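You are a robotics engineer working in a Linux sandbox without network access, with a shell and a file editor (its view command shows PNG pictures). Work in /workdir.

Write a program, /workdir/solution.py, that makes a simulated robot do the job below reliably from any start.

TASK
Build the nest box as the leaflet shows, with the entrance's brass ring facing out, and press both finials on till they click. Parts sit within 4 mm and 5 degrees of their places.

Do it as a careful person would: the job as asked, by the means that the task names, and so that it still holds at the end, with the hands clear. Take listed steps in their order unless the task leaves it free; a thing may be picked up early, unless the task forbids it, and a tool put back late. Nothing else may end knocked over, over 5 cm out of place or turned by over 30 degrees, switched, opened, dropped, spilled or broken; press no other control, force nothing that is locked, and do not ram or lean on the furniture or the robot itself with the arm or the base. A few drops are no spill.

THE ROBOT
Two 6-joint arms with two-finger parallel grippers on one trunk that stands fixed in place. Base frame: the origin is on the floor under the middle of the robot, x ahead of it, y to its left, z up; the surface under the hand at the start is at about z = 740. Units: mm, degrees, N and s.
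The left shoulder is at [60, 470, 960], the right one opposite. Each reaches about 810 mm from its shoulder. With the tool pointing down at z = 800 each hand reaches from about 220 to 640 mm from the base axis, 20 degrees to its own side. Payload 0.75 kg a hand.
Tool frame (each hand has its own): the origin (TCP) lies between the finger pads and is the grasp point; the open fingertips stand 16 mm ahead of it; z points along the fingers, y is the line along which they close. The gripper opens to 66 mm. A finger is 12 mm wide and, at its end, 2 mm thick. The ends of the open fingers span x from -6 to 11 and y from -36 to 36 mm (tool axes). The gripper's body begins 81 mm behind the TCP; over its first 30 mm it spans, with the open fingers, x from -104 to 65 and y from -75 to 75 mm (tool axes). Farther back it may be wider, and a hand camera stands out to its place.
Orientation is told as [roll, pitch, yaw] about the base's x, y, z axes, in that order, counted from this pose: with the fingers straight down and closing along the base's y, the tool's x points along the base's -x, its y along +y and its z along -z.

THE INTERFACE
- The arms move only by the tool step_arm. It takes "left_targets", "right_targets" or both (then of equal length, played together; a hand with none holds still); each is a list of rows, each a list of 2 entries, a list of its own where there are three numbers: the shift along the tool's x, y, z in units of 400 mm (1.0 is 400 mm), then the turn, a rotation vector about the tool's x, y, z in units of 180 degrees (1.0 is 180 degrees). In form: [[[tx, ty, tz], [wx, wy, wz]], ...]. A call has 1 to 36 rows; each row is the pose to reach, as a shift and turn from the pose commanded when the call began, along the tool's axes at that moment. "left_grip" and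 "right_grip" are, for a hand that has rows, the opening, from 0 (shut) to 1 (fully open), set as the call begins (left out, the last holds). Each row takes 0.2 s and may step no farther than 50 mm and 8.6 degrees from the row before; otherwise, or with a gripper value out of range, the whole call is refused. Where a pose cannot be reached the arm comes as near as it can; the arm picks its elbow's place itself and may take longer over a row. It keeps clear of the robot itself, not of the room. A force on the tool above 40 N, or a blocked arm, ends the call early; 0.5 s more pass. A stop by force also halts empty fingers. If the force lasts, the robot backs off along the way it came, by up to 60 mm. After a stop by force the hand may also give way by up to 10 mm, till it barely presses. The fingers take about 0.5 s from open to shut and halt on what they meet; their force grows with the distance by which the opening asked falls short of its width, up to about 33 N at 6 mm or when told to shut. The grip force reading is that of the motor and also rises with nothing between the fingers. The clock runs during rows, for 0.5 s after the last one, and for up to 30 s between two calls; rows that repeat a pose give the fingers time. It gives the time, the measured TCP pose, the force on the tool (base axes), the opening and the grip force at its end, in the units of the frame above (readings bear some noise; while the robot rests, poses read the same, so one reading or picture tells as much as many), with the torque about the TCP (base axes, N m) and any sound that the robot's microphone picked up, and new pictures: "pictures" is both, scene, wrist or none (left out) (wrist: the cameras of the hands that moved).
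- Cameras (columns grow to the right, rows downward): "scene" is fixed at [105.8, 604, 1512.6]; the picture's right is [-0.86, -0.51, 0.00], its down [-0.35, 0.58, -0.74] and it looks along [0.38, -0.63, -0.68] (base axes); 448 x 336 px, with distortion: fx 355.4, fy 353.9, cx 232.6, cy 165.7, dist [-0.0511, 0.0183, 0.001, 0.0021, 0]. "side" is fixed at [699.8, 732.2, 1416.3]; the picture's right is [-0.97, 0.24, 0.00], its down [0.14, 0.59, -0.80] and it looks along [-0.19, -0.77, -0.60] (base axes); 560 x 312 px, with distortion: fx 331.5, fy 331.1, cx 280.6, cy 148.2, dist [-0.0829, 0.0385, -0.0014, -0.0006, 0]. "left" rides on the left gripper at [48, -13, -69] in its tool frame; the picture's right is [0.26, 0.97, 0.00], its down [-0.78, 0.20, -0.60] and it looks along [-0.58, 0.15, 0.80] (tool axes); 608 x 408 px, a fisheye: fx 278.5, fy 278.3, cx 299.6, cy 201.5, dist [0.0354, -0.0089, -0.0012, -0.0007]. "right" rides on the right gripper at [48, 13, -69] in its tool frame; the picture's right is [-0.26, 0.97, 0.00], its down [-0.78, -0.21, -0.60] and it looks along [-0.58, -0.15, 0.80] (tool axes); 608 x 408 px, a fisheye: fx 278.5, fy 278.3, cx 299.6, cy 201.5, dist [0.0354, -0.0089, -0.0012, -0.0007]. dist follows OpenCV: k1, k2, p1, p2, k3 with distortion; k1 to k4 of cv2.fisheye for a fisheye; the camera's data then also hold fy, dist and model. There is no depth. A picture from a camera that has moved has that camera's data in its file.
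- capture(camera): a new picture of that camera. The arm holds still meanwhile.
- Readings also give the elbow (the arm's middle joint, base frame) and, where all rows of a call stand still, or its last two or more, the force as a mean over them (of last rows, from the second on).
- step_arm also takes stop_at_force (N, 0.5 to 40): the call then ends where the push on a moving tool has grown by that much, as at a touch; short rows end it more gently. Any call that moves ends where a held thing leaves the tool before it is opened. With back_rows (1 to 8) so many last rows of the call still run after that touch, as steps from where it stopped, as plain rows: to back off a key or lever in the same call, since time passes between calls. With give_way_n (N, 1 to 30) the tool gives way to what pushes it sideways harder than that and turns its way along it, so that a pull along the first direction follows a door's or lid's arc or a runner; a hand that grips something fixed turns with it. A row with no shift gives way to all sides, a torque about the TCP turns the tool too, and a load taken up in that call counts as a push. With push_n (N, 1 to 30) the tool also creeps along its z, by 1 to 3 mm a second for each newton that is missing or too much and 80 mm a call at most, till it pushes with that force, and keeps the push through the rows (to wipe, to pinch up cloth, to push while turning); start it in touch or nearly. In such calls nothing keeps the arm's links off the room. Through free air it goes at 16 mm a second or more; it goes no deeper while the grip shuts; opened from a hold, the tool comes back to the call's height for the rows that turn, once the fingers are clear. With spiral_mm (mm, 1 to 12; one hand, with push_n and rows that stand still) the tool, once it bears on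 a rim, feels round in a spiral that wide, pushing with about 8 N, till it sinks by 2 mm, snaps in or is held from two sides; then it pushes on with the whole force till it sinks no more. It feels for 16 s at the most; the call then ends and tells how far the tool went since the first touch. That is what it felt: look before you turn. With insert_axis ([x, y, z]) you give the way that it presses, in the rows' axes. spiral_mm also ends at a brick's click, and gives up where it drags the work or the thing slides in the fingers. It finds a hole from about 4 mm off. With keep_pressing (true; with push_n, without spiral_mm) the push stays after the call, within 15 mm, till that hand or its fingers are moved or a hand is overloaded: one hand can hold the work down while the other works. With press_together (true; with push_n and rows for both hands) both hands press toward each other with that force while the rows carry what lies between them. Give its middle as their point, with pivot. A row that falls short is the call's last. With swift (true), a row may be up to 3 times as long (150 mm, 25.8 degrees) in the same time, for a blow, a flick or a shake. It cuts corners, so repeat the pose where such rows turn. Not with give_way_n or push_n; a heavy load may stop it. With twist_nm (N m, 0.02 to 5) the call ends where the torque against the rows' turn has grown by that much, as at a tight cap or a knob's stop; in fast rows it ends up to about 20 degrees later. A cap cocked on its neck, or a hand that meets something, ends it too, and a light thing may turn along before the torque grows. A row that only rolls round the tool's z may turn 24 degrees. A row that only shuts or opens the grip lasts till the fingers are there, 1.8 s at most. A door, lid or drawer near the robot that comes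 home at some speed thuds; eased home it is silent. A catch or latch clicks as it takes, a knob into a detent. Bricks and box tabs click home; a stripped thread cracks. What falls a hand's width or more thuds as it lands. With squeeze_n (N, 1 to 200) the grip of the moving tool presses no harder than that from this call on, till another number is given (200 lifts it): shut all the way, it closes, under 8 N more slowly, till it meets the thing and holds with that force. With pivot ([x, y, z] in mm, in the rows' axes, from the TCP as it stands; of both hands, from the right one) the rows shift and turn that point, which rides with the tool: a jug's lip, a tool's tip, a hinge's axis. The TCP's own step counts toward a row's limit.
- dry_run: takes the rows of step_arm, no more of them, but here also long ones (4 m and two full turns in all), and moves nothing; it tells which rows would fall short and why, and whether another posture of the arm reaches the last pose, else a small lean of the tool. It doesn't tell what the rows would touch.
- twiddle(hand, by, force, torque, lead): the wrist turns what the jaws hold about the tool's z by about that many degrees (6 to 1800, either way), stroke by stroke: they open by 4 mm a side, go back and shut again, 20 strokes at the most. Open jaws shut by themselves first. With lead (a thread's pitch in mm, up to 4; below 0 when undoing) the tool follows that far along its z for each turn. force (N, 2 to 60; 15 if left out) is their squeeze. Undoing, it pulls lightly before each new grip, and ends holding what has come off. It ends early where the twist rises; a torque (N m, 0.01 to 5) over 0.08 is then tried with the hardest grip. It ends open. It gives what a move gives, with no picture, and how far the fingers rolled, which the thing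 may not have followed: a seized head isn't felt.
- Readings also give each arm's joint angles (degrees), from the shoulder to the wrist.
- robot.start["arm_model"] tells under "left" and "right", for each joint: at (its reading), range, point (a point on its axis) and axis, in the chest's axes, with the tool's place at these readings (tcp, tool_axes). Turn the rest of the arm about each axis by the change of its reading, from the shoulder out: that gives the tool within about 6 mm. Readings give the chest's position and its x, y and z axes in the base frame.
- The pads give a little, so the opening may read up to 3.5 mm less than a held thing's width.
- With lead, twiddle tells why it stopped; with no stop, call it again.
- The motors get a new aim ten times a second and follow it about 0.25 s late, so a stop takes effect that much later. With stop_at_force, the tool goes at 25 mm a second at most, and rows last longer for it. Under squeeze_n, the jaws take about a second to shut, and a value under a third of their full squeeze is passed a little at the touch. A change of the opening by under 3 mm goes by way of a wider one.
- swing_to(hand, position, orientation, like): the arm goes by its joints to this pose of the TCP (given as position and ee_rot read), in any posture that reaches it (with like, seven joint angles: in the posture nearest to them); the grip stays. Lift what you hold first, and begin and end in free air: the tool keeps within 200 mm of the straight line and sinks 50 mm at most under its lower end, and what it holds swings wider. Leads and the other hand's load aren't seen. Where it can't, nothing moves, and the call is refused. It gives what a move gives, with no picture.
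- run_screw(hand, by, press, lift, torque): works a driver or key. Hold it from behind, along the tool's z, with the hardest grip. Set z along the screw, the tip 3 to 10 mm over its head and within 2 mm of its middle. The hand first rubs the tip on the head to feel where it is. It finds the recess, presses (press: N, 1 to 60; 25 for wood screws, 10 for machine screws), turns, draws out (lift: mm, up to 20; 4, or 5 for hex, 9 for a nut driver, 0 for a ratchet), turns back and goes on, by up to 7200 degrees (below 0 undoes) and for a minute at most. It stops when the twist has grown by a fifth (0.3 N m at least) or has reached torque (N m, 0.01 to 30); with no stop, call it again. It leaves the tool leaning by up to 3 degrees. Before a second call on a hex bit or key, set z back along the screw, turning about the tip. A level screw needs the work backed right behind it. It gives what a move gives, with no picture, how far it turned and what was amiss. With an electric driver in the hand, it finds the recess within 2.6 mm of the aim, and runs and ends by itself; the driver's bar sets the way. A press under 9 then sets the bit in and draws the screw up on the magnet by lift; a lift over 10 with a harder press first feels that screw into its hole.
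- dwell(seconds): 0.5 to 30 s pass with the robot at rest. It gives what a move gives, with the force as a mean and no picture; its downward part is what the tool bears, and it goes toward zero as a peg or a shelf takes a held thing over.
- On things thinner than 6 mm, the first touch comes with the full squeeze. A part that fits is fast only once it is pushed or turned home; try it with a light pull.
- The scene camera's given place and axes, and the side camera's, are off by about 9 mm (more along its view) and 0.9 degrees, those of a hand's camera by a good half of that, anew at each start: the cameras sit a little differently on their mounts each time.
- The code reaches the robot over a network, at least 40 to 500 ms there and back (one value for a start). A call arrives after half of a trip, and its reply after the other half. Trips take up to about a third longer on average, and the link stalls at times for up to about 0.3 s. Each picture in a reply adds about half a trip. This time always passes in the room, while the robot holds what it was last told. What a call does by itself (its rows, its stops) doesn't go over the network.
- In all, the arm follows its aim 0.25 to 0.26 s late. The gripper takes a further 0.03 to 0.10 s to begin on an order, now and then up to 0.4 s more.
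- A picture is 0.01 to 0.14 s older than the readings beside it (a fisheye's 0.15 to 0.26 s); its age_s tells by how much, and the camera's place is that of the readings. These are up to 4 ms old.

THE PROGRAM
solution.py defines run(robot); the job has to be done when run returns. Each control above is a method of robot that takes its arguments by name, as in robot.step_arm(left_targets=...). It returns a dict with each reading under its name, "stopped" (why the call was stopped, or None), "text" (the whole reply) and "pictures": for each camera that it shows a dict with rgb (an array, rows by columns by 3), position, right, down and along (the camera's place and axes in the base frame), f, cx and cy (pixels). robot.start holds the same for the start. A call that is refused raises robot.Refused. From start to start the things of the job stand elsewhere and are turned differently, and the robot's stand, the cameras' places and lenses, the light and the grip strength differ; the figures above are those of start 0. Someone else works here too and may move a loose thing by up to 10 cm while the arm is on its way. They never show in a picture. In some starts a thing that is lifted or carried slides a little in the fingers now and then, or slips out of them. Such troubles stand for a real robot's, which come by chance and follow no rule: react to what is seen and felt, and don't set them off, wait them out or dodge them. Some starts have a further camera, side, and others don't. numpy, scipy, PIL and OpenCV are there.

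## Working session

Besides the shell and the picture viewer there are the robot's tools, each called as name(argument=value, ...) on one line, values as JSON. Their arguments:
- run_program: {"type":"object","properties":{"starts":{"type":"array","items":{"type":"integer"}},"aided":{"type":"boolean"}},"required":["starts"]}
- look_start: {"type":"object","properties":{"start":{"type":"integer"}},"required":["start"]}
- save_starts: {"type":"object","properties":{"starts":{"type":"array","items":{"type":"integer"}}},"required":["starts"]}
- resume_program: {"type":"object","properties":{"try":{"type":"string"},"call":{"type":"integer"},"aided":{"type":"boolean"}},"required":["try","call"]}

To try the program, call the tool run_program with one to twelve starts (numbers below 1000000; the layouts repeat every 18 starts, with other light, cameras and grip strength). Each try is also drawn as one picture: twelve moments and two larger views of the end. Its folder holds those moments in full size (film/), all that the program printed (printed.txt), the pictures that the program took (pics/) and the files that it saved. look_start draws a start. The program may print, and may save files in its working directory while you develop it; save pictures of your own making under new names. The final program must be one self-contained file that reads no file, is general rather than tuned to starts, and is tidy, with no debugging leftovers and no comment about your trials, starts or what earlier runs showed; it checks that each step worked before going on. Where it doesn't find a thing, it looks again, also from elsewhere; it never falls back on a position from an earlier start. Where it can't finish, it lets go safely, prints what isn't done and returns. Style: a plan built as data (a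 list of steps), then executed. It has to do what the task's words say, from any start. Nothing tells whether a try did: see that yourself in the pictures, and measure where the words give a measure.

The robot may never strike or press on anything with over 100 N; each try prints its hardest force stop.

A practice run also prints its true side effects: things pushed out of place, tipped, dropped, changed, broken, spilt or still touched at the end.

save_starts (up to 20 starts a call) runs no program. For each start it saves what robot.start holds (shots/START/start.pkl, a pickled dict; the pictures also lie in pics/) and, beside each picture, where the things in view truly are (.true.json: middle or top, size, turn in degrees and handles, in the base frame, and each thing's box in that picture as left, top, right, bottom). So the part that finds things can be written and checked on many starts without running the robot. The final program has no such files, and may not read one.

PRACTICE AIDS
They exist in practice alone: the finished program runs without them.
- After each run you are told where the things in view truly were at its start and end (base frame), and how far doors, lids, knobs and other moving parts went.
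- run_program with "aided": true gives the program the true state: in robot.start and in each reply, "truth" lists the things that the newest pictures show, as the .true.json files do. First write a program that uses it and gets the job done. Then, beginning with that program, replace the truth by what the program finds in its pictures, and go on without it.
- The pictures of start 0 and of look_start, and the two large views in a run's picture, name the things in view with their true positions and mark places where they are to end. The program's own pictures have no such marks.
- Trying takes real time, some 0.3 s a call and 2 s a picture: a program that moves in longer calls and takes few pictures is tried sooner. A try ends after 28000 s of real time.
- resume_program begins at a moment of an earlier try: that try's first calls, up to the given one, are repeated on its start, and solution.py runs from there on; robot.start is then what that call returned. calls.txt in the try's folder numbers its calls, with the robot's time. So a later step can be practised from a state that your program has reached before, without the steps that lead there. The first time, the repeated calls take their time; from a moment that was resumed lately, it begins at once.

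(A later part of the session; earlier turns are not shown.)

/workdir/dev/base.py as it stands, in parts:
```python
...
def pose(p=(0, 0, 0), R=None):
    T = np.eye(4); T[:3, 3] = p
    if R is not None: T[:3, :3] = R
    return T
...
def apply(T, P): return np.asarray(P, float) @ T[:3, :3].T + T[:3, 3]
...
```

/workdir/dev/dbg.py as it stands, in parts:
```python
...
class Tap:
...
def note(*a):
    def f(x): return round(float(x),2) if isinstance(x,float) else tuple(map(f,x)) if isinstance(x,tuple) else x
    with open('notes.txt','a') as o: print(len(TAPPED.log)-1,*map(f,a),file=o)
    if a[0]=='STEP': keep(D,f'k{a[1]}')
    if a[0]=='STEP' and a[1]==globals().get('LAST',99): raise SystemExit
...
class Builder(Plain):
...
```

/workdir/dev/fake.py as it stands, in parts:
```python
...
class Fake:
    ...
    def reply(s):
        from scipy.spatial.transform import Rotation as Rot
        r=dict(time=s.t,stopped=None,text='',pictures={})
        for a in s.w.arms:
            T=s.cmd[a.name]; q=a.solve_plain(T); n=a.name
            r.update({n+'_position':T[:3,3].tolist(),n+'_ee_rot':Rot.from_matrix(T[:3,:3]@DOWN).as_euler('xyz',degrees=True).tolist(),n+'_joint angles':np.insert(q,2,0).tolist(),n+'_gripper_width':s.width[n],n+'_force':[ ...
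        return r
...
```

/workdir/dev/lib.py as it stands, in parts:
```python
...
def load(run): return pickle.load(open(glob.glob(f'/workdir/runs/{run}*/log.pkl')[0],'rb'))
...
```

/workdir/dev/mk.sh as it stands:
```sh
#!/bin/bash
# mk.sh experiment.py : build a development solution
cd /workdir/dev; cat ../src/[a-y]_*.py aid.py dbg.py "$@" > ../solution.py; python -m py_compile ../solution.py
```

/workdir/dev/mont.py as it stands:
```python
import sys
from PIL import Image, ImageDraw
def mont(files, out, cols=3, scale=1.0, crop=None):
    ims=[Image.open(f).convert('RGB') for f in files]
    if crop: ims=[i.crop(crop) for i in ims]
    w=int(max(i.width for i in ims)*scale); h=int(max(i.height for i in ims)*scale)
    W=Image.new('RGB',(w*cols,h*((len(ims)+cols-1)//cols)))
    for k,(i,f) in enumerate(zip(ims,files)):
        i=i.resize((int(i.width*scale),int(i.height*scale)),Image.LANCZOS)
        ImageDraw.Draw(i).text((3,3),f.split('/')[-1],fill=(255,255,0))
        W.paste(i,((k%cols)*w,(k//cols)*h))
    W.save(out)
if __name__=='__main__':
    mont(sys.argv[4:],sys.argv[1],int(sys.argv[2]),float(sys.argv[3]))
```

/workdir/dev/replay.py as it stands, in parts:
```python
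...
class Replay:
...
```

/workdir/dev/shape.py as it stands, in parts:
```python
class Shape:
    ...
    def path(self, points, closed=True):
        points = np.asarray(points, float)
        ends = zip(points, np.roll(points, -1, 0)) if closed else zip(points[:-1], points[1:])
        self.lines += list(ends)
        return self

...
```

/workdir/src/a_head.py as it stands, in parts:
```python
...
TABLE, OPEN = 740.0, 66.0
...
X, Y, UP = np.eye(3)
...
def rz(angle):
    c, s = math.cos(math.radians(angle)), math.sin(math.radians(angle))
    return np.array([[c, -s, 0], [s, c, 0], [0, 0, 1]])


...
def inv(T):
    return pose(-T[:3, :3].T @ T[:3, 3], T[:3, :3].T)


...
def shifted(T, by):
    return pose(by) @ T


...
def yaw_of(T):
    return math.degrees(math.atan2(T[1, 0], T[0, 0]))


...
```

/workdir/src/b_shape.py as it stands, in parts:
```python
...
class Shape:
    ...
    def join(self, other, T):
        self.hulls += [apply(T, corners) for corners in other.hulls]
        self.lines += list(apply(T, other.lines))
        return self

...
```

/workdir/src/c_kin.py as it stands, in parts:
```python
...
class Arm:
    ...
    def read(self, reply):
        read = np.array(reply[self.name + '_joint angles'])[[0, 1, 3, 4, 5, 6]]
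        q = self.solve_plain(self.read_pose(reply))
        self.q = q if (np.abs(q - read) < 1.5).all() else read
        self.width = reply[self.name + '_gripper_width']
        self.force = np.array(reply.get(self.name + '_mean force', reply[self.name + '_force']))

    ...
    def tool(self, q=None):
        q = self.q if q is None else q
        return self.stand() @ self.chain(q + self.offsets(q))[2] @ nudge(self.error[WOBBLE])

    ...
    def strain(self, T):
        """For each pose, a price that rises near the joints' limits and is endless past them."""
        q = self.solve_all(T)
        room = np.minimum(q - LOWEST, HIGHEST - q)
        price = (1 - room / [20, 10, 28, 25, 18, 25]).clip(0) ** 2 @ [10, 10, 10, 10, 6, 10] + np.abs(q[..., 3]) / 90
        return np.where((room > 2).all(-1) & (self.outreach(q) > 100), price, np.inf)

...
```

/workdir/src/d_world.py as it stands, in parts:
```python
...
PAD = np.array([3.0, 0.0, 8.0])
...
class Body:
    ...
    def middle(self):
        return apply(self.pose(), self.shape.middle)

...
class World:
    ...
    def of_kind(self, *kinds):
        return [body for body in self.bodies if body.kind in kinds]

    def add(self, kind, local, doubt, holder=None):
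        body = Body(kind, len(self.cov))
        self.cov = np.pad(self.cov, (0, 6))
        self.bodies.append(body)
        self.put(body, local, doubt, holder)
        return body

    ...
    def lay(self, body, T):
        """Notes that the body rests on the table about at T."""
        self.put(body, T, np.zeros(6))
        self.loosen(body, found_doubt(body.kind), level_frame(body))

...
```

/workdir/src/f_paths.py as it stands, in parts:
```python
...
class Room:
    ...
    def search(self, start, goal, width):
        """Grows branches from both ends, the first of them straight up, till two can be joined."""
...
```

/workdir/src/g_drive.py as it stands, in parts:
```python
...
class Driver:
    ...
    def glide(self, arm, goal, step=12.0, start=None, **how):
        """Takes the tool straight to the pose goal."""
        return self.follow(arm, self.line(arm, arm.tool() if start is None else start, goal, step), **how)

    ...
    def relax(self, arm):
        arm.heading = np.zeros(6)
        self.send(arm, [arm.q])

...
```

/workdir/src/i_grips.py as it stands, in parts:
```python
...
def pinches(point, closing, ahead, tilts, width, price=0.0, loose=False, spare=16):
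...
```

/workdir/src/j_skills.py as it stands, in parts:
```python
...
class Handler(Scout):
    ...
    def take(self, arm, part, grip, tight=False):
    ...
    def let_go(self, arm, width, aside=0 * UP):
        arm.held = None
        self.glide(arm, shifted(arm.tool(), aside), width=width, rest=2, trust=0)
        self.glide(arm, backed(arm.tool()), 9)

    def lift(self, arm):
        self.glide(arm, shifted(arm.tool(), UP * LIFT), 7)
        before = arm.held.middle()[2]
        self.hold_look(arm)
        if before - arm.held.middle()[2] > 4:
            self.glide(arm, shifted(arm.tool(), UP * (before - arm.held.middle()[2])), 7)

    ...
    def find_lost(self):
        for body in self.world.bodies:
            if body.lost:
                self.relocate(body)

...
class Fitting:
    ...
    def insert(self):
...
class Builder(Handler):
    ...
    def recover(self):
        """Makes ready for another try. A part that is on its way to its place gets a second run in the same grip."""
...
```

```bash
cd /workdir && cat > dev/res.py <<'E'
def revive(robot,run,k):
    d=Builder(Tap(type('R',(),dict(start=pickle.load(open(f'/workdir/runs/{run}/start.pkl','rb')),Refused=robot.Refused))))
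    d.robot=robot; w=d.world; st=pickle.load(open(f'/workdir/runs/{run}/{k}.pkl','rb'))
    for a,s in zip(w.arms,st['arms']): a.__dict__.update(s)
    for kind,local,h,home in st['bodies']: w.add(kind,local,np.ones(6)).home=home
    for b,(kind,local,h,home) in zip(w.bodies,st['bodies']): b.holder=None if h is None else w.bodies[h]
    w.cov,w.table=st['cov'],st['table']; d.reply=robot.start; w.read(robot.start); return d
def plain_run(robot): experiment(revive(robot,*RESUME))
E
cat > dev/x1.py <<'E'
RESUME=('024_start90','k14')
def experiment(d):
    w=d.world; part=w.of_kind('ridge')[0]; R=w.arms[1]
    def truth():
        t=[t for t in d.reply.get('truth') or [] if 'ridge' in t['name']]
        return t and (t[0]['centre'],t[0]['yaw'],t[0]['tilt'])
    for n,(z,tilt) in enumerate([(14,36),(10.5,36),(14,24),(10.5,24),(14,48),(10.5,48)]*2):
        try:
            d.find_lost()
            gs=[g for x in (25,-25) for g in pinches((x,0,z),Y,-UP,(tilt,-tilt),46) if apply(part.pose()@g.T,PAD)[0]<part.middle()[0] and (part.pose()@g.T)[0,2]>0]
            g=min(gs,key=lambda g:R.strain(part.pose()@g.T))
            home=part.pose(); d.take(R,part,g); d.lift(R); a=truth()
            for k in range(3): d.glide(R,shifted(R.tool(),UP*12),6); d.glide(R,shifted(R.tool(),-UP*12),6,rest=10)
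            note('TEST',z,tilt,'held',a,truth())
            d.glide(R,shifted(part.pose(),UP*(TABLE-1-part.pose()[2,3]))@inv(part.local),4,trust=0); d.relax(R); T=part.pose()
            w.lay(part,pose((*T[:2,3],TABLE),rz(yaw_of(T)))); d.let_go(R,g.open)
        except Trouble as t:
            note('TEST',z,tilt,'TROUBLE',t,truth()); d.recover()
E
dev/mk.sh res.py x1.py; sed -n 433,437p runs/024_start90/calls.txt | cut -c1-100
```

```text
433 1003.0 s step_arm
434 1003.2 s capture
435 1008.1 s step_arm
436 1008.4 s capture
437 1009.8 s step_arm
```

resume_program(try="024_start90", call=434, aided=true)

```text
start 90: the program ran to its end; ended at 1433 s after 194 calls; force stops 0; side effects: none; picture: runs/025_start90/film.png
truly, at the start (base frame, mm): mortised floor board middle [560.0, 15.0, 749.0], turned -86.0 degrees; grooved post middle [427.0, 165.0, 828.0], turned -90.0 degrees; grooved post middle [493.0, 165.0, 828.0], turned 90.0 degrees; grooved post middle [558.0, 165.0, 828.0], turned 0.0 degrees; grooved post middle [622.0, 165.0, 828.0], turned -90.0 degrees; entrance wall middle [510.0, 255.0, 817.0], turned 0.0 degrees; plain wall middle [510.0, 305.0, 817.0], turned 0.0 degrees; plain wall middle [510.0, 355.0, 817.0], turned 0.0 degrees; plain wall middle [510.0, 405.0, 817.0], turned 0.0 degrees; walnut perch middle [410.0, -64.0, 746.0], turned -82.0 degrees; pine gable middle [545.0, -169.0, 791.0], turned -86.0 degrees; pine gable middle [624.0, -224.0, 791.0], turned -83.0 degrees; teal roof board middle [540.0, -335.0, 803.0], turned -3.0 degrees; teal roof board middle [540.0, -385.0, 803.0], turned -3.0 degrees; white ridge bar middle [405.0, -160.0, 751.0], turned -171.0 degrees; red finial middle [677.0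, -300.0, 756.0], turned -51.0 degrees
truly, at the end (base frame, mm): mortised floor board middle [392.0, 33.0, 749.0], turned -95.0 degrees; grooved post middle [452.0, 84.0, 826.0], turned 175.0 degrees; grooved post middle [443.0, -27.0, 826.0], turned 86.0 degrees; grooved post middle [331.0, -18.0, 826.0], turned -5.0 degrees; grooved post middle [341.0, 94.0, 826.0], turned -95.0 degrees; entrance wall middle [336.0, 38.0, 827.0], turned -95.0 degrees; plain wall middle [388.0, -23.0, 827.0], turned -4.0 degrees; plain wall middle [447.0, 29.0, 827.0], turned -95.0 degrees; plain wall middle [397.0, 89.0, 827.0], turned 176.0 degrees; walnut perch middle [322.0, 39.0, 817.0], turned -93.0 degrees; pine gable middle [447.0, 29.0, 949.0], turned -94.0 degrees; pine gable middle [336.0, 38.0, 950.0], turned -94.0 degrees; teal roof board middle [396.0, 91.0, 933.0], turned 85.0 degrees; teal roof board middle [387.0, -24.0, 933.0], turned 85.0 degrees; white ridge bar middle [408.0, -155.0, 751.0], turned -168.0 degrees; red finial middle [677.0, -300.0, 756.0], turned -51.0 degrees
real 514 cpu 14
```

```bash
cd /workdir && grep "TEST\|held\|at grip" runs/025_start90/notes.txt | cut -c1-150; python - <<'E'
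import pickle,numpy as np
# any dip of the grip force near the slips?
for r,rng in (('024_start101',range(66,73)),('024_start101',range(92,98)),('024_start104',range(478,486)),('024_start90',range(128,134))):
    L=pickle.load(open(f'runs/{r}/log.pkl','rb'))
    print(r,[(i,x['time'],x['left_finger_force'],x['right_finger_force']) for i in rng for n,kw,x in [L[i]] if n=='step_arm'])
E
```

```text
6   at grip 1.04 -0.52
8   ! stopped in row 6 (right hand): the held thing left the tool; the commanded pose is now the measured one {}
8 TEST 14 36 TROUBLE the ridge left the fingers ([402.0, -160.0, 751.0], -166.0, 0)
18   at grip 0.26 0.48
20   ! stopped in row 6 (right hand): the held thing left the tool; the commanded pose is now the measured one {}
20 TEST 10.5 36 TROUBLE the ridge left the fingers ([404.0, -155.0, 751.0], -165.0, 0)
30   at grip 0.85 0.53
33   held 0.77 [ 0.6  0.1 -0.9  0.4  0.1 -0. ] 44.8
35   ! stopped in row 2 (right hand): the held thing left the tool; the commanded pose is now the measured one {}
35 TEST 14 24 TROUBLE the ridge left the fingers ([398.0, -155.0, 751.0], -164.0, 0)
45   at grip 0.93 1.0
48   held 0.75 [-1.8  0.1 -0.4  0.5 -0.   0.2] 44.9
54 TEST 10.5 24 held ([401.0, -154.0, 792.0], -165.0, 1) ([401.0, -155.0, 790.0], -165.0, 1)
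62   at grip 1.54 -0.0
65   held 0.92 [-0.6  0.1 -0.1  0.8  0.2  0.2] 44.9
71 TEST 14 48 held ([403.0, -156.0, 792.0], -165.0, 1) ([403.0, -159.0, 789.0], -165.0, 0)
79   at grip 0.7 0.77
82   held 0.9 [-0.2  0.1 -0.9  0.6 -0.1  0.1] 44.9
88 TEST 10.5 48 held ([407.0, -159.0, 793.0], -165.0, 0) ([406.0, -159.0, 791.0], -165.0, 1)
96   at grip 0.32 0.99
99   held 0.91 [-0.3 -0.  -1.4  0.2 -0.2  0.1] 44.8
105 TEST 14 36 held ([410.0, -159.0, 792.0], -165.0, 1) ([408.0, -161.0, 791.0], -165.0, 0)
113   at grip 1.19 0.11
116   held 0.88 [ 0.1 -0.1 -0.7  0.3  0.4  1. ] 44.8
122 TEST 10.5 36 held ([412.0, -157.0, 794.0], -165.0, 2) ([411.0, -161.0, 791.0], -166.0, 1)
131   at grip 0.91 -0.36
134   held 0.77 [-0.6  0.1  0.8  0.6 -0.2 -0.1] 44.9
140 TEST 14 24 held ([414.0, -159.0, 793.0], -165.0, 1) ([415.0, -161.0, 791.0], -166.0, 0)
148   at grip 0.37 -0.6
151   held 0.74 [ 0.2  0.1  0.5  0.5 -0.1 -0.1] 44.7
157 TEST 10.5 24 held ([416.0, -159.0, 793.0], -166.0, 1) ([417.0, -160.0, 791.0], -166.0, 1)
166   at grip 1.73 0.43
169   held 0.85 [-0.2  0.  -0.3 -0.1  0.9 -0.1] 44.7
171   ! stopped in row 2 (right hand): the held thing left the tool; the commanded pose is now the measured one {}
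171 TEST 14 48 TROUBLE the ridge left the fingers ([407.0, -155.0, 751.0], -168.0, 0)
181   at grip 0.87 0.43
184   held 0.88 [-0.1  0.1 -0.6  0.4 -0.1  0.1] 44.8
190 TEST 10.5 48 held ([409.0, -155.0, 793.0], -169.0, 1) ([408.0, -157.0, 791.0], -169.0, 0)
024_start101 [(67, 155.1, 0.1, 0.0), (68, 157.1, 0.1, 0.1), (69, 158.5, 23.1, 0.0), (70, 160.3, 22.9, 0.1), (72, 162.5, 22.8, 0.1)]
024_start101 [(92, 204.2, 23.1, 0.1), (93, 206.0, 22.9, 0.1), (95, 213.1, 22.7, 0.1), (96, 219.2, 23.0, 0.0)]
024_start104 [(479, 956.3, 0.1, 0.0), (481, 957.7, 0.0, 0.0), (482, 959.8, 0.1, 0.0), (483, 961.3, 0.0, 33.2), (484, 963.1, 0.1, 33.0)]
024_start90 [(128, 336.1, 0.0, 0.1), (129, 338.2, 0.1, 0.1), (130, 340.4, 0.0, 0.0), (131, 341.9, 25.0, 0.0), (132, 343.9, 25.2, 0.1)]
```

```bash
cd /workdir && for s in 104 99 101; do echo == $s; awk '/FIT perch/{f=1} f&&/STEP/{exit} f' runs/024_start$s/notes.txt | grep -v "hover\|poor\|felt" | cut -c1-110 | head -$([ $s = 104 ] && echo 34 || echo 24); done
```

```text
== 104
293 FIT perch 1.4 right [ 359.  -149.9  746.6] z [ 0.4 -0.1 -0.9] [-19.5   0.   12.5]
297   sighted 0.97 74 [-0.  0. -0.  0.  0. -0.]
299   at grip 1.49 0.79
300   width 11.9 33.2
302   held 0.67 [ 1.4  0.1 -2.4 -0.1  1.4  0.1] 11.9
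304   held 0.82 [ 1.6  0.1 -3.  -0.1  0.9 -0.1] 11.9
307   watched 0.86 0.85 [-22.6   0.4  -2.7  -0.3  -0.   -0.2] [ 0.5 -0.7 -0.5]
310   half [-13.6  -0.1   1.3  -0.2   0.4   0.4]
311   tap [ 0.8 -2.6  4.8 -0.1 -0.5 -0.3] IN
312   push 2.5 [ 5.1 -2.4  7.1  0.1 -0.6 -0.4] [ -7.5 -13.6  -3. ] 11.9
314   watched 0.97 0.83 [ 1.4 -1.9  7.8  0.3 -0.9 -0.4] 
315   held 0.83 [ 2.1  0.3 -4.8  0.2  2.2  1.4] 11.9
315   seated [-1.  -1.1  9.2  0.8  1.3 -1.8] True False
317   held 0.75 [ 2.4  0.4 -4.7  0.2  5.   2. ] 11.9
320   watched 0.76 0.72 [-22.7  -0.6  -3.9   0.   -1.7   0.7] 
325   tap [-9.9 -1.1  0.6 -0.3  0.5 -0.1] IN
326   in -1.0 [-4.   3.7  1.5  0.6  0.   0.4] [ -8.7 -20.8   2.3]
327   push 2.5 [-1.2  4.1  3.4  0.7 -0.2  0.2] [-5.  -6.  -1.7] 11.9
329   watched 0.75 0.82 [-4.7  2.5  3.   0.8 -0.6  0.7] 
330   held 0.85 [ 2.2  0.3 -4.9 -0.   2.5  1.7] 11.9
330   seated [-7.6  2.2  4.4  0.9 -1.   0.3] True False
332   held 0.78 [ 2.6  0.3 -5.4  0.1  3.4  2.3] 11.9
337   watched 0.67 0.7 [-23.5   2.3  -1.9  -0.    0.1   0.1] [ 0.2 -0.9 -0.2]
339   half [-14.    0.1   3.9   0.2   0.4   0.1]
340   tap [-4.6 -2.5  4.3  0.1 -0.1 -0.5] IN
341   in -1.0 [-4.6  2.   3.1  0.3  0.2  0.2] [ -9.9 -19.    5. ]
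342   push 2.5 [-3.3  2.3  3.3  0.4  0.2  0.3] [-2.6 -1.7 -4.6] 11.9
343   push 7 [11.7 -2.4  5.9  0.3 -0.8 -0.8] [-5.3 -3.3 -3.2] 11.9
345   watched 0.95 0.83 [-16.4   2.8   4.3   0.4  -1.8  -3.1] 
346   held 0.73 [ 2.   0.3 -4.4  0.   4.5  1.6] 11.9
346   seated [-19.    4.5   5.3   0.5   0.3  -2.5] True False
348   held 0.71 [ 2.4  0.3 -4.8 -0.1  6.   2.5] 11.9
352   watched 0.9 0.68 [-21.5   0.9   5.3   0.7  -5.3   0.7] 
354   half [-13.5   3.5   1.1   0.4   0.3   0.5]
== 99
332 FIT perch 0.6 left [361.5 208.2 746.6] z [ 0.2  0.1 -1. ] [-18.    0.   12.5]
334   sighted 0.91 82 [-0.  -0.1  0.  -0.   0.   0. ]
336   at grip 0.11 0.39
337   width 11.7 33.3
339   held 0.85 [-0.2 -0.3 -2.4  0.3  1.1  0.1] 11.7
343   held 0.86 [-0.1 -0.2 -3.9  0.1  4.9 -0.8] 11.7
346   watched 0.8 0.75 [-21.8   0.5  -2.3   0.3  -0.1   0. ] [ 0.5  0.7 -0.5]
348   tap [-9.   0.1 -0.2  0.1 -0.3 -0.1] IN
349   in -1.0 [-4.7 -0.8  0.   0.2  0.3 -0.2] [-11.9  20.    4.5]
350   push 2.5 [-2.7 -0.5  0.6  0.3  0.2 -0.4] [-5.6  7.1 -1. ] 11.7
351   push 7 [11.4  3.9  3.7  0.2 -0.8  0.1] [-7.2  8.5 -2.7] 11.7
353   watched 0.8 0.73 [-5.5  0.7  2.4  0.2 -0.4  0.9] 
354   held 0.87 [-0.3 -0.3 -3.1  0.3  4.9 -0.1] 11.7
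354   seated [-6.8  0.8  3.4  0.1 -0.2  0.3] True False
356   held 0.92 [ 0.2 -0.6 -4.6  0.4  4.5 -0.4] 11.7
359   watched 0.82 0.68 [-22.4   1.   -1.3   0.3   0.1  -0.1] 
361   tap [-9.8 -2.3  0.5 -0.1  0.1 -0.2] IN
362   in -1.0 [-3.9 -3.1  0.8  0.1  0.1 -0.2] [-11.1  18.1   4. ]
363   push 2.5 [-1.8 -2.5  1.1 -0.   0.1 -0.3] [-7.8 11.7 -2.4] 11.7
365   watched 0.86 0.75 [-7.4 -0.  -0.8 -0.   1.5 -0.6] 
366   held 0.88 [-0.4 -0.2 -3.1  0.5  4.8  0. ] 11.7
366   seated [-8.1 -0.1 -0.6 -0.2  0.4 -1.2] True False
368   held 0.94 [ 0.3 -0.5 -4.9  1.2  4.5 -0.7] 11.7
373   watched 0.92 0.72 [-20.6   0.8  -1.2   0.1  -3.3   0.3] [ 0.3  0.9 -0.2]
== 101
274 FIT perch 1.7 right [ 361.1 -149.9  746.6] z [ 0.4 -0.1 -0.9] [-19.5   0.   12.5]
278   sighted 0.0 75 [-0.  0.  0.  0.  0. -0.]
278 TROUBLE things are not where they were
282   hunt wood 1.0 0.51 2.52
282   cover 619.10004
282 RELOCATED perch [ 369.9 -151.6  746.6] [ 381.8 -208.6  746.6] 0.99 [-0.  0.  1.]
282 FIT perch 1.7 right [ 373.1 -206.1  746.6] z [ 0.4 -0.1 -0.9] [-25.    0.   10.1]
285   sighted 0.85 78 [-0.  -0.1  0.   0.   0.   0.4]
287   at grip 1.05 -0.6
288   width 11.8 22.9
290   held 0.93 [ 0.5 -0.3  0.8  0.3 -0.1  0.3] 11.8
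292   held 0.86 [ 0.8 -0.3  0.6  0.3 -0.4  0.5] 11.8
296   watched 0.7 0.84 [-23.3  -0.6  -4.7  -0.3   0.2  -0.2] [ 0.5 -0.7 -0.5]
301   half [-13.3   1.2   2.5   0.2   0.7   0.3]
302   tap [-3.1 -1.1  4.4  0.3  0.2 -0.2] IN
303   in -1.0 [-1.7  1.8  2.6  0.6  0.3 -0.1] [ -8.6 -24.3   3.5]
304   push 2.5 [ 1.3  2.1  3.5  0.6  0.1 -0.1] [ -7.1 -10.9  -2.4] 11.8
306   watched 0.69 0.74 [-15.7   3.8   3.5   0.8   0.5  -0.5] 
307   held 0.92 [ 0.5 -0.3  0.7  0.4  0.6  0.9] 11.8
307   seated [-15.9   4.1   3.7   1.   -0.9  -0.8] True False
309   held 0.95 [ 0.3 -0.3  0.9  0.7  1.1  1.3] 11.8
313   watched 0.98 0.66 [-25.2   0.4   2.1  -0.    4.3  -0.5] 
317   tap [-8.6 -2.3  0.6 -0.2  0.2  0.3] IN
318   in -1.0 [-0.4  1.5  3.1  0.2 -0.1  0.1] [-3.6 -8.2  4.3]
```

```bash
cd /workdir && python dev/mont.py v/m1.jpg 2 0.8 runs/024_start96/o0308.jpg runs/024_start96/o0311.jpg runs/024_start96/o0312.jpg runs/024_start96/o0316.jpg
```

```text
(no output)
```

View /workdir/v/m1.jpg

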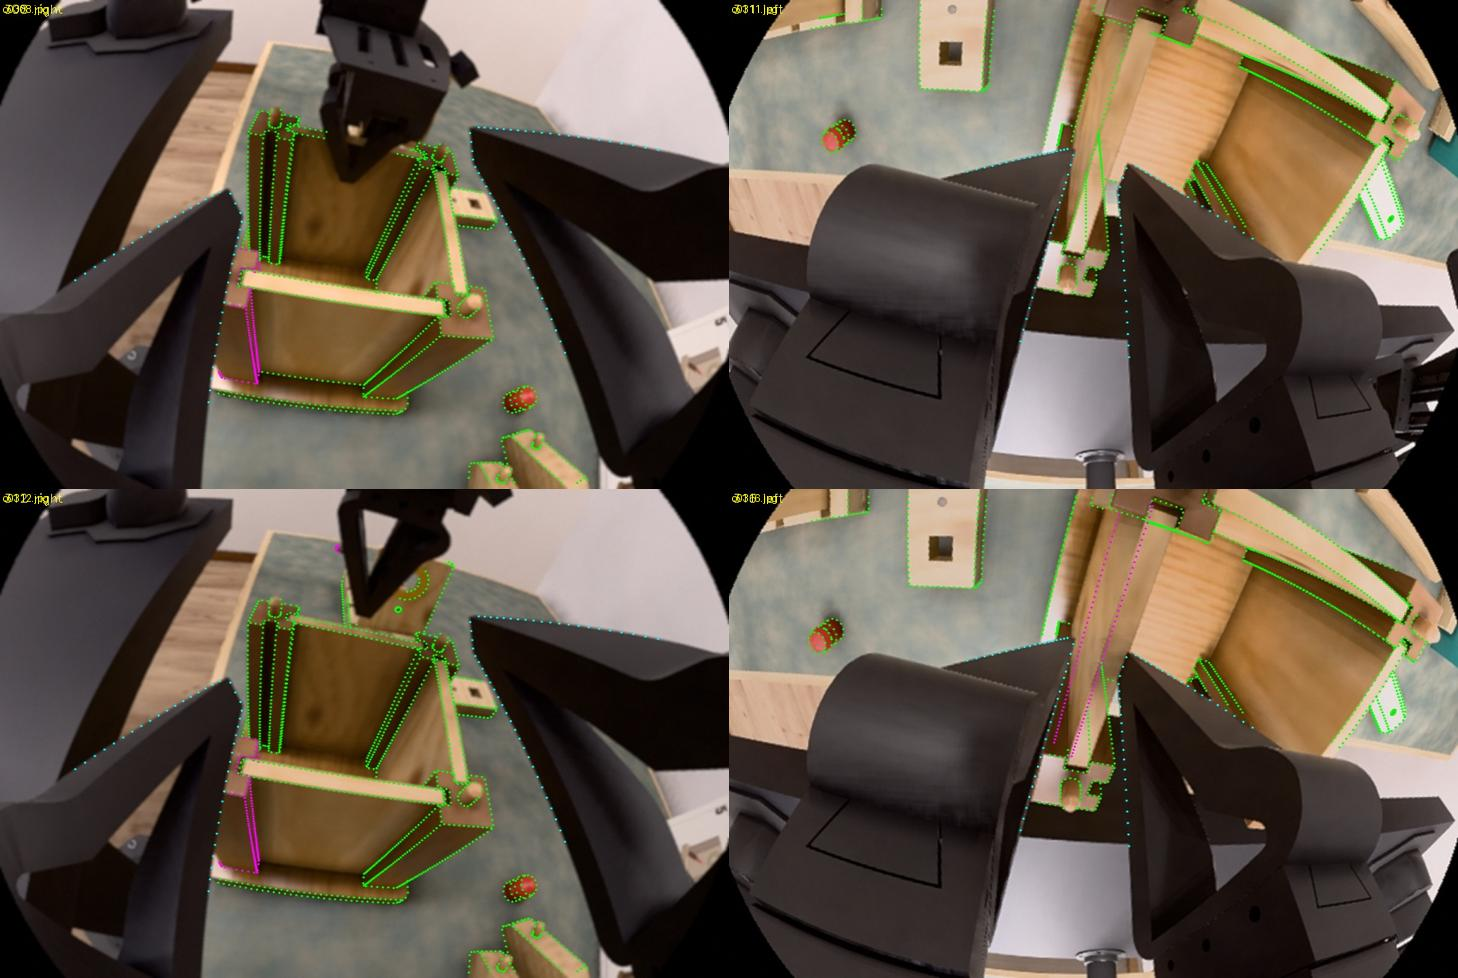

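```bash
cd /workdir && cat > dev/perch.py <<'E'
import pickle,numpy as np,sys,re
np.set_printoptions(suppress=True,precision=0)
for r in sys.argv[1:]:
    L=pickle.load(open(f'/workdir/runs/{r}/log.pkl','rb')); on=False; print('==',r)
    for l in open(f'/workdir/runs/{r}/notes.txt'):
        if 'FIT perch' in l: on=True
        if on and 'STEP' in l: break
        if on and re.search(r' (half|tap|in|push|seated|DONE) ',l):
            i=int(l.split()[0]); T={t['name'].split()[0]:t for t in L[i][2].get('truth') or []}
            if 'entrance' in T and 'walnut' in T:
                e,p=T['entrance'],T['walnut']; a=np.radians(e['yaw']+90); d=np.subtract(p['centre'],e['centre'])
                rel=np.array([d[0]*np.cos(a)+d[1]*np.sin(a)+13,-d[0]*np.sin(a)+d[1]*np.cos(a),d[2]+9])
                print(i,l.split()[1][:6],np.array(re.search(r'\[(.*?)\]',l).group(1).split()[:3],float),'true',rel,'wall',*map(int,e['centre']),int(e['yaw']),l.split()[-1] if 'seated' in l else '')
E
python dev/perch.py 024_start104 024_start99 024_start101 | tr -s ' ' | sed 's/\.//g' | paste - - | column -t -s$'\t'
```

```text
bash: column: command not found
```

```bash
cd /workdir && python dev/perch.py 024_start104 024_start99 024_start101 | grep -v " half \| in " | tr -s ' ' | sed 's/\.//g'
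```

```text
== 024_start104
311 tap [ 1 -3 5] true [-0 1 -1] wall 319 47 832 -95 
312 push [ 5 -2 7] true [-1 1 -1] wall 324 47 835 -95 
315 seated [-1 -1 9] true [-0 -0 0] wall 323 49 835 -95 False
325 tap [-10 -1 1] true [-9 -1 -1] wall 322 50 828 -95 
327 push [-1 4 3] true [-6 -1 -2] wall 328 55 831 -96 
330 seated [-8 2 4] true [-6 -1 -1] wall 326 55 831 -96 False
340 tap [-5 -2 4] true [-16 -1 2] wall 339 49 828 -95 
342 push [-3 2 3] true [-16 3 2] wall 340 50 828 -95 
343 push [12 -2 6] true [-16 4 4] wall 355 44 828 -94 
346 seated [-19 4 5] true [-16 4 4] wall 355 44 828 -94 False
355 tap [-2 0 2] true [-17 1 0] wall 368 42 828 -94 
357 push [0 2 3] true [-16 1 1] wall 370 43 828 -94 
360 seated [-18 3 5] true [-16 2 2] wall 370 43 828 -94 False
370 tap [-8 1 0] true [-5 -0 -2] wall 368 43 828 -94 
372 push [-4 0 1] true [-5 -1 -1] wall 372 43 828 -94 
373 push [13 -8 2] true [-4 0 -1] wall 387 33 829 -92 
378 seated [-7 -3 1] true [-4 0 -2] wall 386 33 829 -92 False
385 tap [-8 1 0] true [-7 -1 -2] wall 386 37 828 -92 
387 push [-1 1 1] true [-6 -1 -1] wall 393 37 828 -92 
390 seated [-6 -1 0] true [-7 -2 -2] wall 393 38 828 -92 False
401 tap [-9 0 0] true [-8 -1 -2] wall 391 38 828 -92 
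403 push [-4 1 1] true [-7 -1 -1] wall 395 39 828 -92 
404 push [11 -6 2] true [-7 -0 -1] wall 409 31 829 -91 
407 seated [-8 1 1] true [-7 1 -1] wall 409 30 829 -91 False
415 tap [-7 -1 0] true [-8 -0 -1] wall 408 31 828 -91 
417 push [ 1 -1 1] true [ 0 -1 0] wall 409 31 828 -91 
419 seated [-0 -2 1] true [-1 -0 0] wall 409 30 829 -91 True
422 DONE [-2 0 -0] true [-1 -0 -1] wall 408 32 827 -91 
== 024_start99
348 tap [-9 0 -0] true [-9 0 -3] wall 329 -8 828 -95 
350 push [-3 -0 1] true [-8 0 -2] wall 334 -9 828 -95 
351 push [11 4 4] true [-8 -0 -2] wall 348 -6 831 -96 
354 seated [-7 1 3] true [-8 -0 -2] wall 348 -6 831 -96 False
361 tap [-10 -2 0] true [-13 1 -3] wall 350 -9 828 -95 
363 push [-2 -2 1] true [-8 0 -2] wall 353 -9 828 -95 
366 seated [-8 -0 -1] true [-8 1 -2] wall 353 -10 828 -95 False
376 tap [-4 -0 1] true [-17 -1 -3] wall 364 -10 828 -95 
378 push [6 1 3] true [-4 1 -1] wall 361 -9 828 -95 
381 seated [-5 -1 -0] true [-4 1 0] wall 361 -9 828 -95 False
389 tap [-5 2 2] true [-16 1 1] wall 373 -9 828 -96 
391 push [6 1 1] true [-5 -1 -1] wall 372 -8 828 -96 
394 seated [-5 -1 0] true [-3 -1 -1] wall 371 -8 829 -96 False
404 tap [-3 2 2] true [-16 1 0] wall 385 -9 828 -97 
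406 push [4 1 2] true [-7 -0 -1] wall 384 -8 829 -97 
411 seated [-7 -1 -1] true [-7 -0 -2] wall 384 -8 830 -97 False
418 tap [-8 0 0] true [-9 0 -1] wall 384 -8 828 -97 
420 push [ 2 -1 1] true [-0 0 -1] wall 386 -9 829 -97 
422 seated [ 2 -0 2] true [-0 0 -1] wall 385 -9 830 -97 True
425 DONE [-1 0 0] true [-1 0 -1] wall 384 -9 827 -97 
== 024_start101
302 tap [-3 -1 4] true [-16 1 4] wall 325 48 828 -94 
304 push [1 2 4] true [-15 4 3] wall 329 48 828 -94 
307 seated [-16 4 4] true [-16 4 3] wall 329 49 828 -94 False
317 tap [-9 -2 1] true [-8 -0 -1] wall 328 47 828 -94 
319 push [2 2 4] true [-1 -1 -1] wall 331 51 832 -94 
324 seated [1 2 6] true [-1 -1 -1] wall 330 52 833 -94 False
334 tap [-4 -0 -0] true [-16 1 -1] wall 339 47 828 -94 
336 push [ 5 -3 1] true [-5 1 0] wall 337 45 828 -94 
341 seated [-4 0 1] true [-4 -0 0] wall 336 46 829 -94 False
349 tap [-8 -0 -0] true [-8 -0 0] wall 336 47 827 -94 
351 push [2 1 1] true [ 0 -1 0] wall 338 48 828 -93 
353 seated [-0 -0 2] true [ 0 -1 0] wall 338 48 828 -94 True
356 DONE [-1 -0 -0] true [-0 0 -1] wall 336 48 827 -93 
```

```bash
cd /workdir && grep -n "'perch'" -A2 src/b_shape.py | head; grep -n "def wall_shape" -A10 src/b_shape.py; python - <<'E'
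import pickle,numpy as np,sys,re,glob
for d in sorted(glob.glob('/workdir/runs/024_*')):
    L=pickle.load(open(f'{d}/log.pkl','rb')); on=False; out=[]
    for l in open(f'{d}/notes.txt'):
        if 'FIT perch' in l: on=True
        if on and 'STEP' in l: break
        if on and '  hover' in l:
            i=int(l.split()[0]); T={t['name'].split()[0]:t for t in L[i][2].get('truth') or []}
            e,p=T['entrance'],T['walnut']; h=f"yaw{p['yaw']-e['yaw']:+.0f} tilt{p['tilt']} ext{np.diff(p['foot_top_z'])[0]:.0f}"
        if on and '  held' in l: pitch=re.search(r'\[(.*?)\]',l).group(1).split()[4]
        if on and '  seated' in l: out.append(h+' p'+pitch+' '+l.split()[-1][0])
    print(d[-3:],' | '.join(out))
E
```

```text
214:    'perch': Shape().lathe((0, 0, 0), (-1, 0, 0), [(2.4, -16), (3.6, -14), (3.6, 0), (6.6, 0), (6.6, 30), (4.5, 34)],
215-                           rims=[0, 3, 5]),
216-    'post rack': Shape().box((-125, -25, 0), (125, 25, 20)),
156:def wall_shape(entrance):
157-    """The brass ring is on the -y face."""
158-    shape = Shape().prism(cut_corners(47.5, 0, 139, 1.5), -4, 4, axes=(0, 2, 1), upright=[1, 2, 3, 4, 5, 6, 7, 0])
159-    if entrance:
160-        shape.ring((0, -4.3, 102), (0, 1, 0), 25.3, 24)
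161-        for y in (-4, 4):
162-            shape.ring((0, y, 102), (0, 1, 0), 13.5, 16).ring((0, y, 60), (0, 1, 0), 3.9)
163-    return shape
164-
165-
166-def gable_shape():
100 yaw+0 tilt90 ext19 p0.7 T
101 yaw-1 tilt89 ext19 p0.6 F | yaw+2 tilt92 ext20 p-0.3 F | yaw+0 tilt89 ext19 p-0.1 F | yaw+1 tilt90 ext18 p0.8 T
102 yaw+0 tilt92 ext20 p2.2 T
103 yaw+1 tilt91 ext20 p1.1 T
104 yaw+0 tilt90 ext19 p2.2 F | yaw+2 tilt93 ext21 p2.5 F | yaw+4 tilt94 ext21 p4.5 F | yaw+2 tilt90 ext18 p1.2 F | yaw+3 tilt93 ext20 p2.8 F | yaw+3 tilt92 ext20 p2. F | yaw+3 tilt93 ext20 p1.7 F | yaw+3 tilt91 ext19 p5.7 T
105 yaw+0 tilt91 ext19 p1.5 T
106 yaw+0 tilt92 ext20 p1.4 T
107 yaw+0 tilt89 ext19 p1.6 T
t90 yaw+1 tilt90 ext18 p0.5 T
t95 
t96 
t99 yaw-2 tilt94 ext22 p4.9 F | yaw-1 tilt94 ext22 p4.8 F | yaw-1 tilt91 ext19 p3.1 F | yaw+0 tilt91 ext19 p5.1 F | yaw+0 tilt92 ext19 p2.9 F | yaw-1 tilt91 ext19 p2.2 T
```

```bash
cd /workdir && python - <<'E'
import sys; sys.path.insert(0,'dev')
from mont import mont
mont(['runs/024_start99/o0339.jpg','runs/024_start99/o0343.jpg','runs/024_start99/o0346.jpg','runs/024_start104/o0304.jpg','runs/024_start104/o0317.jpg','runs/024_start104/o0329.jpg'],'v/m1.jpg',3,1.8,(320,170,590,440))
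E
```

```text
(no output)
```

View /workdir/v/m1.jpg

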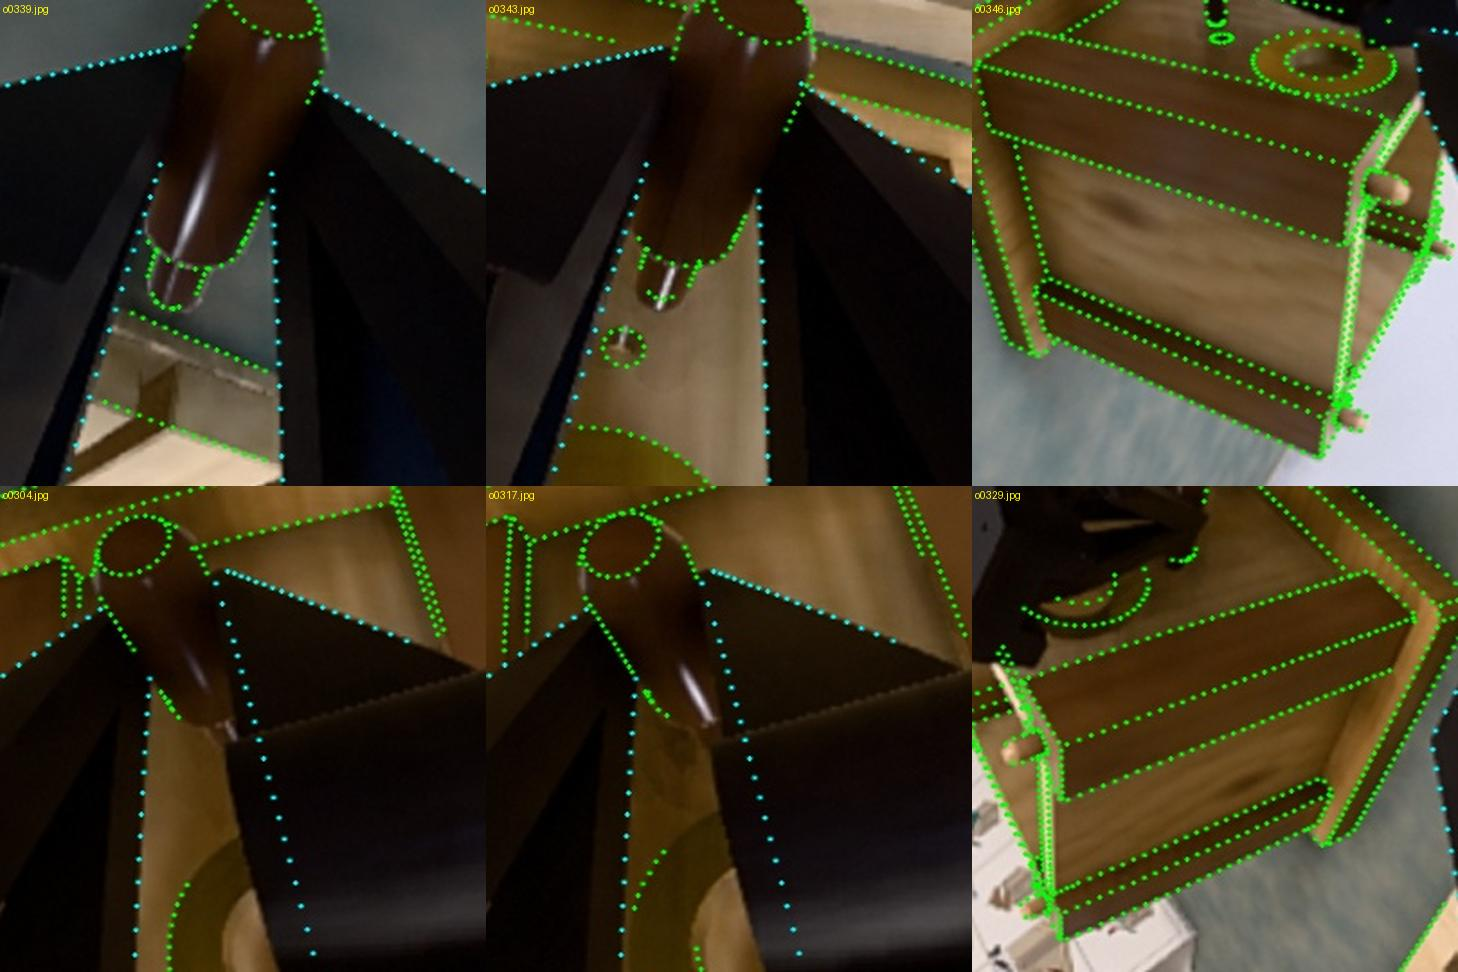

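```bash
cd /workdir && cat dev/off.py dev/replay.py; grep -n "def lathe" -A22 src/b_shape.py; grep -n "def outline" -A32 src/b_shape.py; ls runs/024_start99/pics | sed -n 1,3p; grep -h "MOVE perch\|FIT perch" -A2 runs/024_start10[0-3]/notes.txt | grep sighted
```

```text
exec(open('/workdir/dev/base.py').read()+open('/workdir/dev/kin0.py').read()+open('/workdir/dev/shape.py').read()+open('/workdir/dev/pshapes.py').read())
import pickle, json
np.set_printoptions(suppress=True,linewidth=200)
def truth_scene(things):
    out=[]
    posts=[];walls=[];roofs=[]
    for t in things:
        n=t['name'];c=np.array(t['centre'],float);y=t['yaw']
        if 'floor' in n: out.append(['floor',pose(c-[0,0,9],rz(y))])
        elif 'post' in n: out.append(['post',pose(c-[0,0,70],rz(y))]);posts.append(c)
        elif 'wall' in n: out.append(['front' if 'entr' in n else 'wall',pose(c-[0,0,69.5],rz(y))]);walls.append(c)
        elif 'gable' in n: out.append(['gable',pose([c[0],c[1],740],rz(y))])
        elif 'roof' in n: out.append(['roof',pose(c-[0,0,55],rz(y))]);roofs.append(c)
        elif 'ridge' in n: out.append(['ridge',pose([c[0],c[1],740],rz(y))])
        elif 'finial' in n: out.append(['finial',pose([c[0],c[1],740])])
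        elif 'perch' in n: out.append(['perch',pose([c[0],c[1],747],rz(y+90))@pose([11,0,0])])
    if len(posts)==4: out.append(['post rack',pose([*np.mean(posts,0)[:2],740])])
    if len(walls)==4: out.append(['wall rack',pose([*np.mean(walls,0)[:2],740])])
    if len(roofs)==2: out.append(['roof rack',pose([*np.mean(roofs,0)[:2],740],rz(-3))])
    return out
def start_truth(s):
    import glob
    seen={}
    for f in glob.glob(f'/workdir/shots/{s}/pics/*.true.json'):
        for t in json.load(open(f))['things']: seen[(t['name'],tuple(t['centre']))]=t
    return [seen[k] for k in sorted(seen)]
def visible(S,scene,k,C,step=0.012):
    n,T=scene[k]; eye=apply(inv(T),C[:3,3])
    X,t,e=S[n].outline(eye,step); W=apply(T,X); ok=np.ones(len(X),bool)
    for m,U in scene:
        I=inv(U); ok&=~S[m].hides(apply(I,C[:3,3]),apply(I,W))
    return X[ok],t[ok],e[ok],ok
def overlay(pic,C,S,scene,z=3,col=(0,255,0)):
    im=cv2.resize(pic['rgb'],None,fx=z,fy=z,interpolation=cv2.INTER_CUBIC)
    for k,(n,T) in enumerate(scene):
        X,t,e,_=visible(S,scene,k,C,0.008)
        if not len(X): continue
        uv=project(pic,apply(inv(C)@T,X))
        for u,v in uv: cv2.circle(im,(int((u+.5)*z*4-2),int((v+.5)*z*4-2)),3,col,-1,cv2.LINE_AA,2)
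    return im
def save(im,f='/workdir/v/m.png'): cv2.imwrite(f,im[...,::-1])
def grid(ims,cols):
    h=max(i.shape[0] for i in ims);w=max(i.shape[1] for i in ims)
    W=np.zeros((h*((len(ims)+cols-1)//cols),w*cols,3),np.uint8)
    for k,i in enumerate(ims): W[(k//cols)*h:(k//cols)*h+i.shape[0],(k%cols)*w:(k%cols)*w+i.shape[1]]=i
    return W
def shots(run):
    L=pickle.load(open(f'/workdir/runs/{run}/log.pkl','rb')); out=[]
    for n,kw,r in L:
        if 'left_position' in r: last=r
        for c,p in (r.get('pictures') or {}).items():
            if c in SIDE: out.append(dict(h=c,pic=p,r=last,truth=r.get('truth')))
    return out
"""feeds the logged replies of a run to a build of the program"""
from lib import *
import shutil
class Over(BaseException): pass
class Replay:
    class Refused(Exception): pass
    def __init__(s,run,upto=10**9): s.log=load(run); s.start=s.log[0][2]; s.n=0; s.upto=upto
    def __getattr__(s,name):
        def f(**kw):
            s.n+=1
            if s.n>=min(len(s.log),s.upto): raise Over
            assert s.log[s.n][0]==name,(s.n,name,s.log[s.n][0])
            return s.log[s.n][2]
        return f
def build(src='/workdir/src'):
    m=types.ModuleType('prog'); sys.modules['prog']=m
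    for f in sorted(glob.glob(src+'/[a-y]_*.py')): exec(compile(open(f).read(),f,'exec'),m.__dict__)
    m.note=lambda *a:None
    return m
36:    def lathe(self, origin, axis, profile, rims=()):
37-        origin, axis = np.asarray(origin, float), unit(axis)
38-        for (r0, h0), (r1, h1) in zip(profile, profile[1:]):
39-            if h1 != h0:
40-                self.turned.append((origin + axis * h0, origin + axis * h1, r0, r1))
41-                self.solid(np.vstack([circle(origin + axis * h, axis, r, 8) for r, h in ((r0, h0), (r1, h1))]))
42-        for i in rims:
43-            self.ring(origin + axis * profile[i][1], axis, profile[i][0])
44-        return self
45-
46-    def join(self, other, T):
47-        self.hulls += [apply(T, corners) for corners in other.hulls]
48-        self.lines += list(apply(T, other.lines))
49-        return self
50-
51-    def finish(self, spacing=9.0):
52-        planes, skin = [], []
53-        for corners in self.hulls:
54-            hull = ConvexHull(corners)
55-            planes.append(hull.equations[np.unique(hull.equations.round(4), axis=0, return_index=True)[1]])
56-            for i, j in zip(*np.nonzero(hull.neighbors > np.arange(len(hull.neighbors))[:, None])):
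57-                if hull.equations[i, :3] @ hull.equations[hull.neighbors[i, j], :3] < 0.99:
58-                    a, b = corners[np.delete(hull.simplices[i], j)]
83:    def outline(self, eye, step):
84-        """Points on the edges, step radians apart, with their tangents and the number of their edge."""
85-        lines = self.edges(eye)
86-        span = lines[:, 1] - lines[:, 0]
87-        length = norm(span)
88-        count = np.maximum(1, np.round(length / (step * norm(lines.mean(1) - eye)))).astype(int) * (length > 0.1)
89-        edge = np.repeat(np.arange(len(lines)), count)
90-        part = (np.arange(len(edge)) - (np.cumsum(count) - count)[edge] + 0.5) / count[edge]
91-        return lines[edge, 0] + span[edge] * part[:, None], unit(span[edge]), edge
92-
93-    def clearness(self, eye, points, tangents):
94-        """How plainly each edge point shows: a pale shape's lengthwise edges hardly do unless they bound it."""
95-        if not self.pale:
96-            return np.ones(len(points))
97-        beyond, aside = eye + 2 * (points - eye), 2 * unit(np.cross(points - eye, tangents))
98-        inner = self.hides(eye, beyond + aside) & self.hides(eye, beyond - aside)
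99-        return np.where(inner & (np.abs(tangents[:, 0]) > 0.999), 0.1, 1.0)
100-
101-    def hides(self, eye, points, margin=-0.25):
102-        """Which of the points lie behind this shape."""
103-        ray = points - eye
104-        ray[np.abs(ray) < 1e-9] = 1e-9
105-        a, b = (self.low - 1 - abs(margin) - eye) / ray, (self.high + 1 + abs(margin) - eye) / ray
106-        near = np.minimum(a, b).max(1).clip(0) < np.maximum(a, b).min(1).clip(None, 1)
107-        if near.any():
108-            rate = ray[near] @ self.planes[:, :3].T
109-            rate[np.abs(rate) < 1e-9] = 1e-9
110-            t = (margin - self.planes[:, :3] @ eye - self.planes[:, 3]) / rate
111-            enter = np.maximum.reduceat(np.where(rate < 0, t, 0.0), self.first, axis=1)
112-            leave = np.minimum.reduceat(np.where(rate > 0, t, 1.0), self.first, axis=1)
113-            near[near] = (enter.clip(0) < leave.clip(None, 1)).any(1)
114-        return near
115-
000_left.json
000_left.png
000_right.json
38   sighted 0.95 83 [ 0.   0.   0.  -0.   0.   0.1]
287   sighted 0.83 82 [-0.   0.  -0.   0.   0.  -0.1]
40   sighted 0.89 82 [-0.1  0.1  0.  -0.   0.  -0.9]
278   sighted 0.0 75 [-0.  0.  0.  0.  0. -0.]
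285   sighted 0.85 78 [-0.  -0.1  0.   0.   0.   0.4]
39   sighted 0.93 77 [-0.   4.   0.   0.   0.   2.8]
270   sighted 0.85 78 [ 0.  0. -0.  0.  0. -0.]
58   sighted 0.88 80 [ 0.   0.   0.  -0.   0.  -0.1]
324   sighted 0.9 74 [-0.  0. -0.  0.  0. -0.]
```

```bash
cd /workdir && cat > dev/y1.py <<'E'
from replay import *
import re,copy
np.set_printoptions(suppress=True,precision=1,linewidth=200)
def revive(m,run,k,call,L):
    r=Replay.__new__(Replay); r.log=L; r.start=L[0][2]; r.n=call; r.upto=10**9
    d=m.Builder(r); w=d.world; st=pickle.load(open(f'/workdir/runs/{run}/{k}.pkl','rb'))
    for a,s in zip(w.arms,st['arms']): a.__dict__.update(s)
    for kind,local,h,home in st['bodies']: w.add(kind,local,np.ones(6)).home=home
    for b,(kind,local,h,home) in zip(w.bodies,st['bodies']): b.holder=None if h is None else w.bodies[h] if isinstance(h,int) else w.arms[h=='right']
    w.cov,w.table=st['cov'],st['table']; d.reply=[x for n,kw,x in L[:call+1] if 'left_position' in x][-1]; return d
def notes(run): return [(int(l.split()[0]),l) for l in open(f'/workdir/runs/{run}/notes.txt') if l[0].isdigit()]
if __name__=='__main__':
    ims=[]
    for run,i in (('024_start100',38),('024_start103',58),('024_start101',285)):
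        L=load(run); p=list(L[i][2]['pictures'].values())[0]['rgb']; ims.append(cv2.resize(p[60:220,220:380],None,fx=3,fy=3,interpolation=cv2.INTER_CUBIC))
    for run,i in (('024_start99',339),('024_start99',343),('024_start101',290)):
        L=load(run); p=list(L[i][2]['pictures'].values())[0]['rgb']; ims.append(cv2.resize((255*(p[80:240,220:380]/255)**.6).astype(np.uint8),None,fx=3,fy=3,interpolation=cv2.INTER_CUBIC))
    cv2.imwrite('/workdir/v/m1.jpg',np.vstack([np.hstack(ims[:3]),np.hstack(ims[3:])])[...,::-1])
E
cd dev && python y1.py
```

```text
(no output)
```

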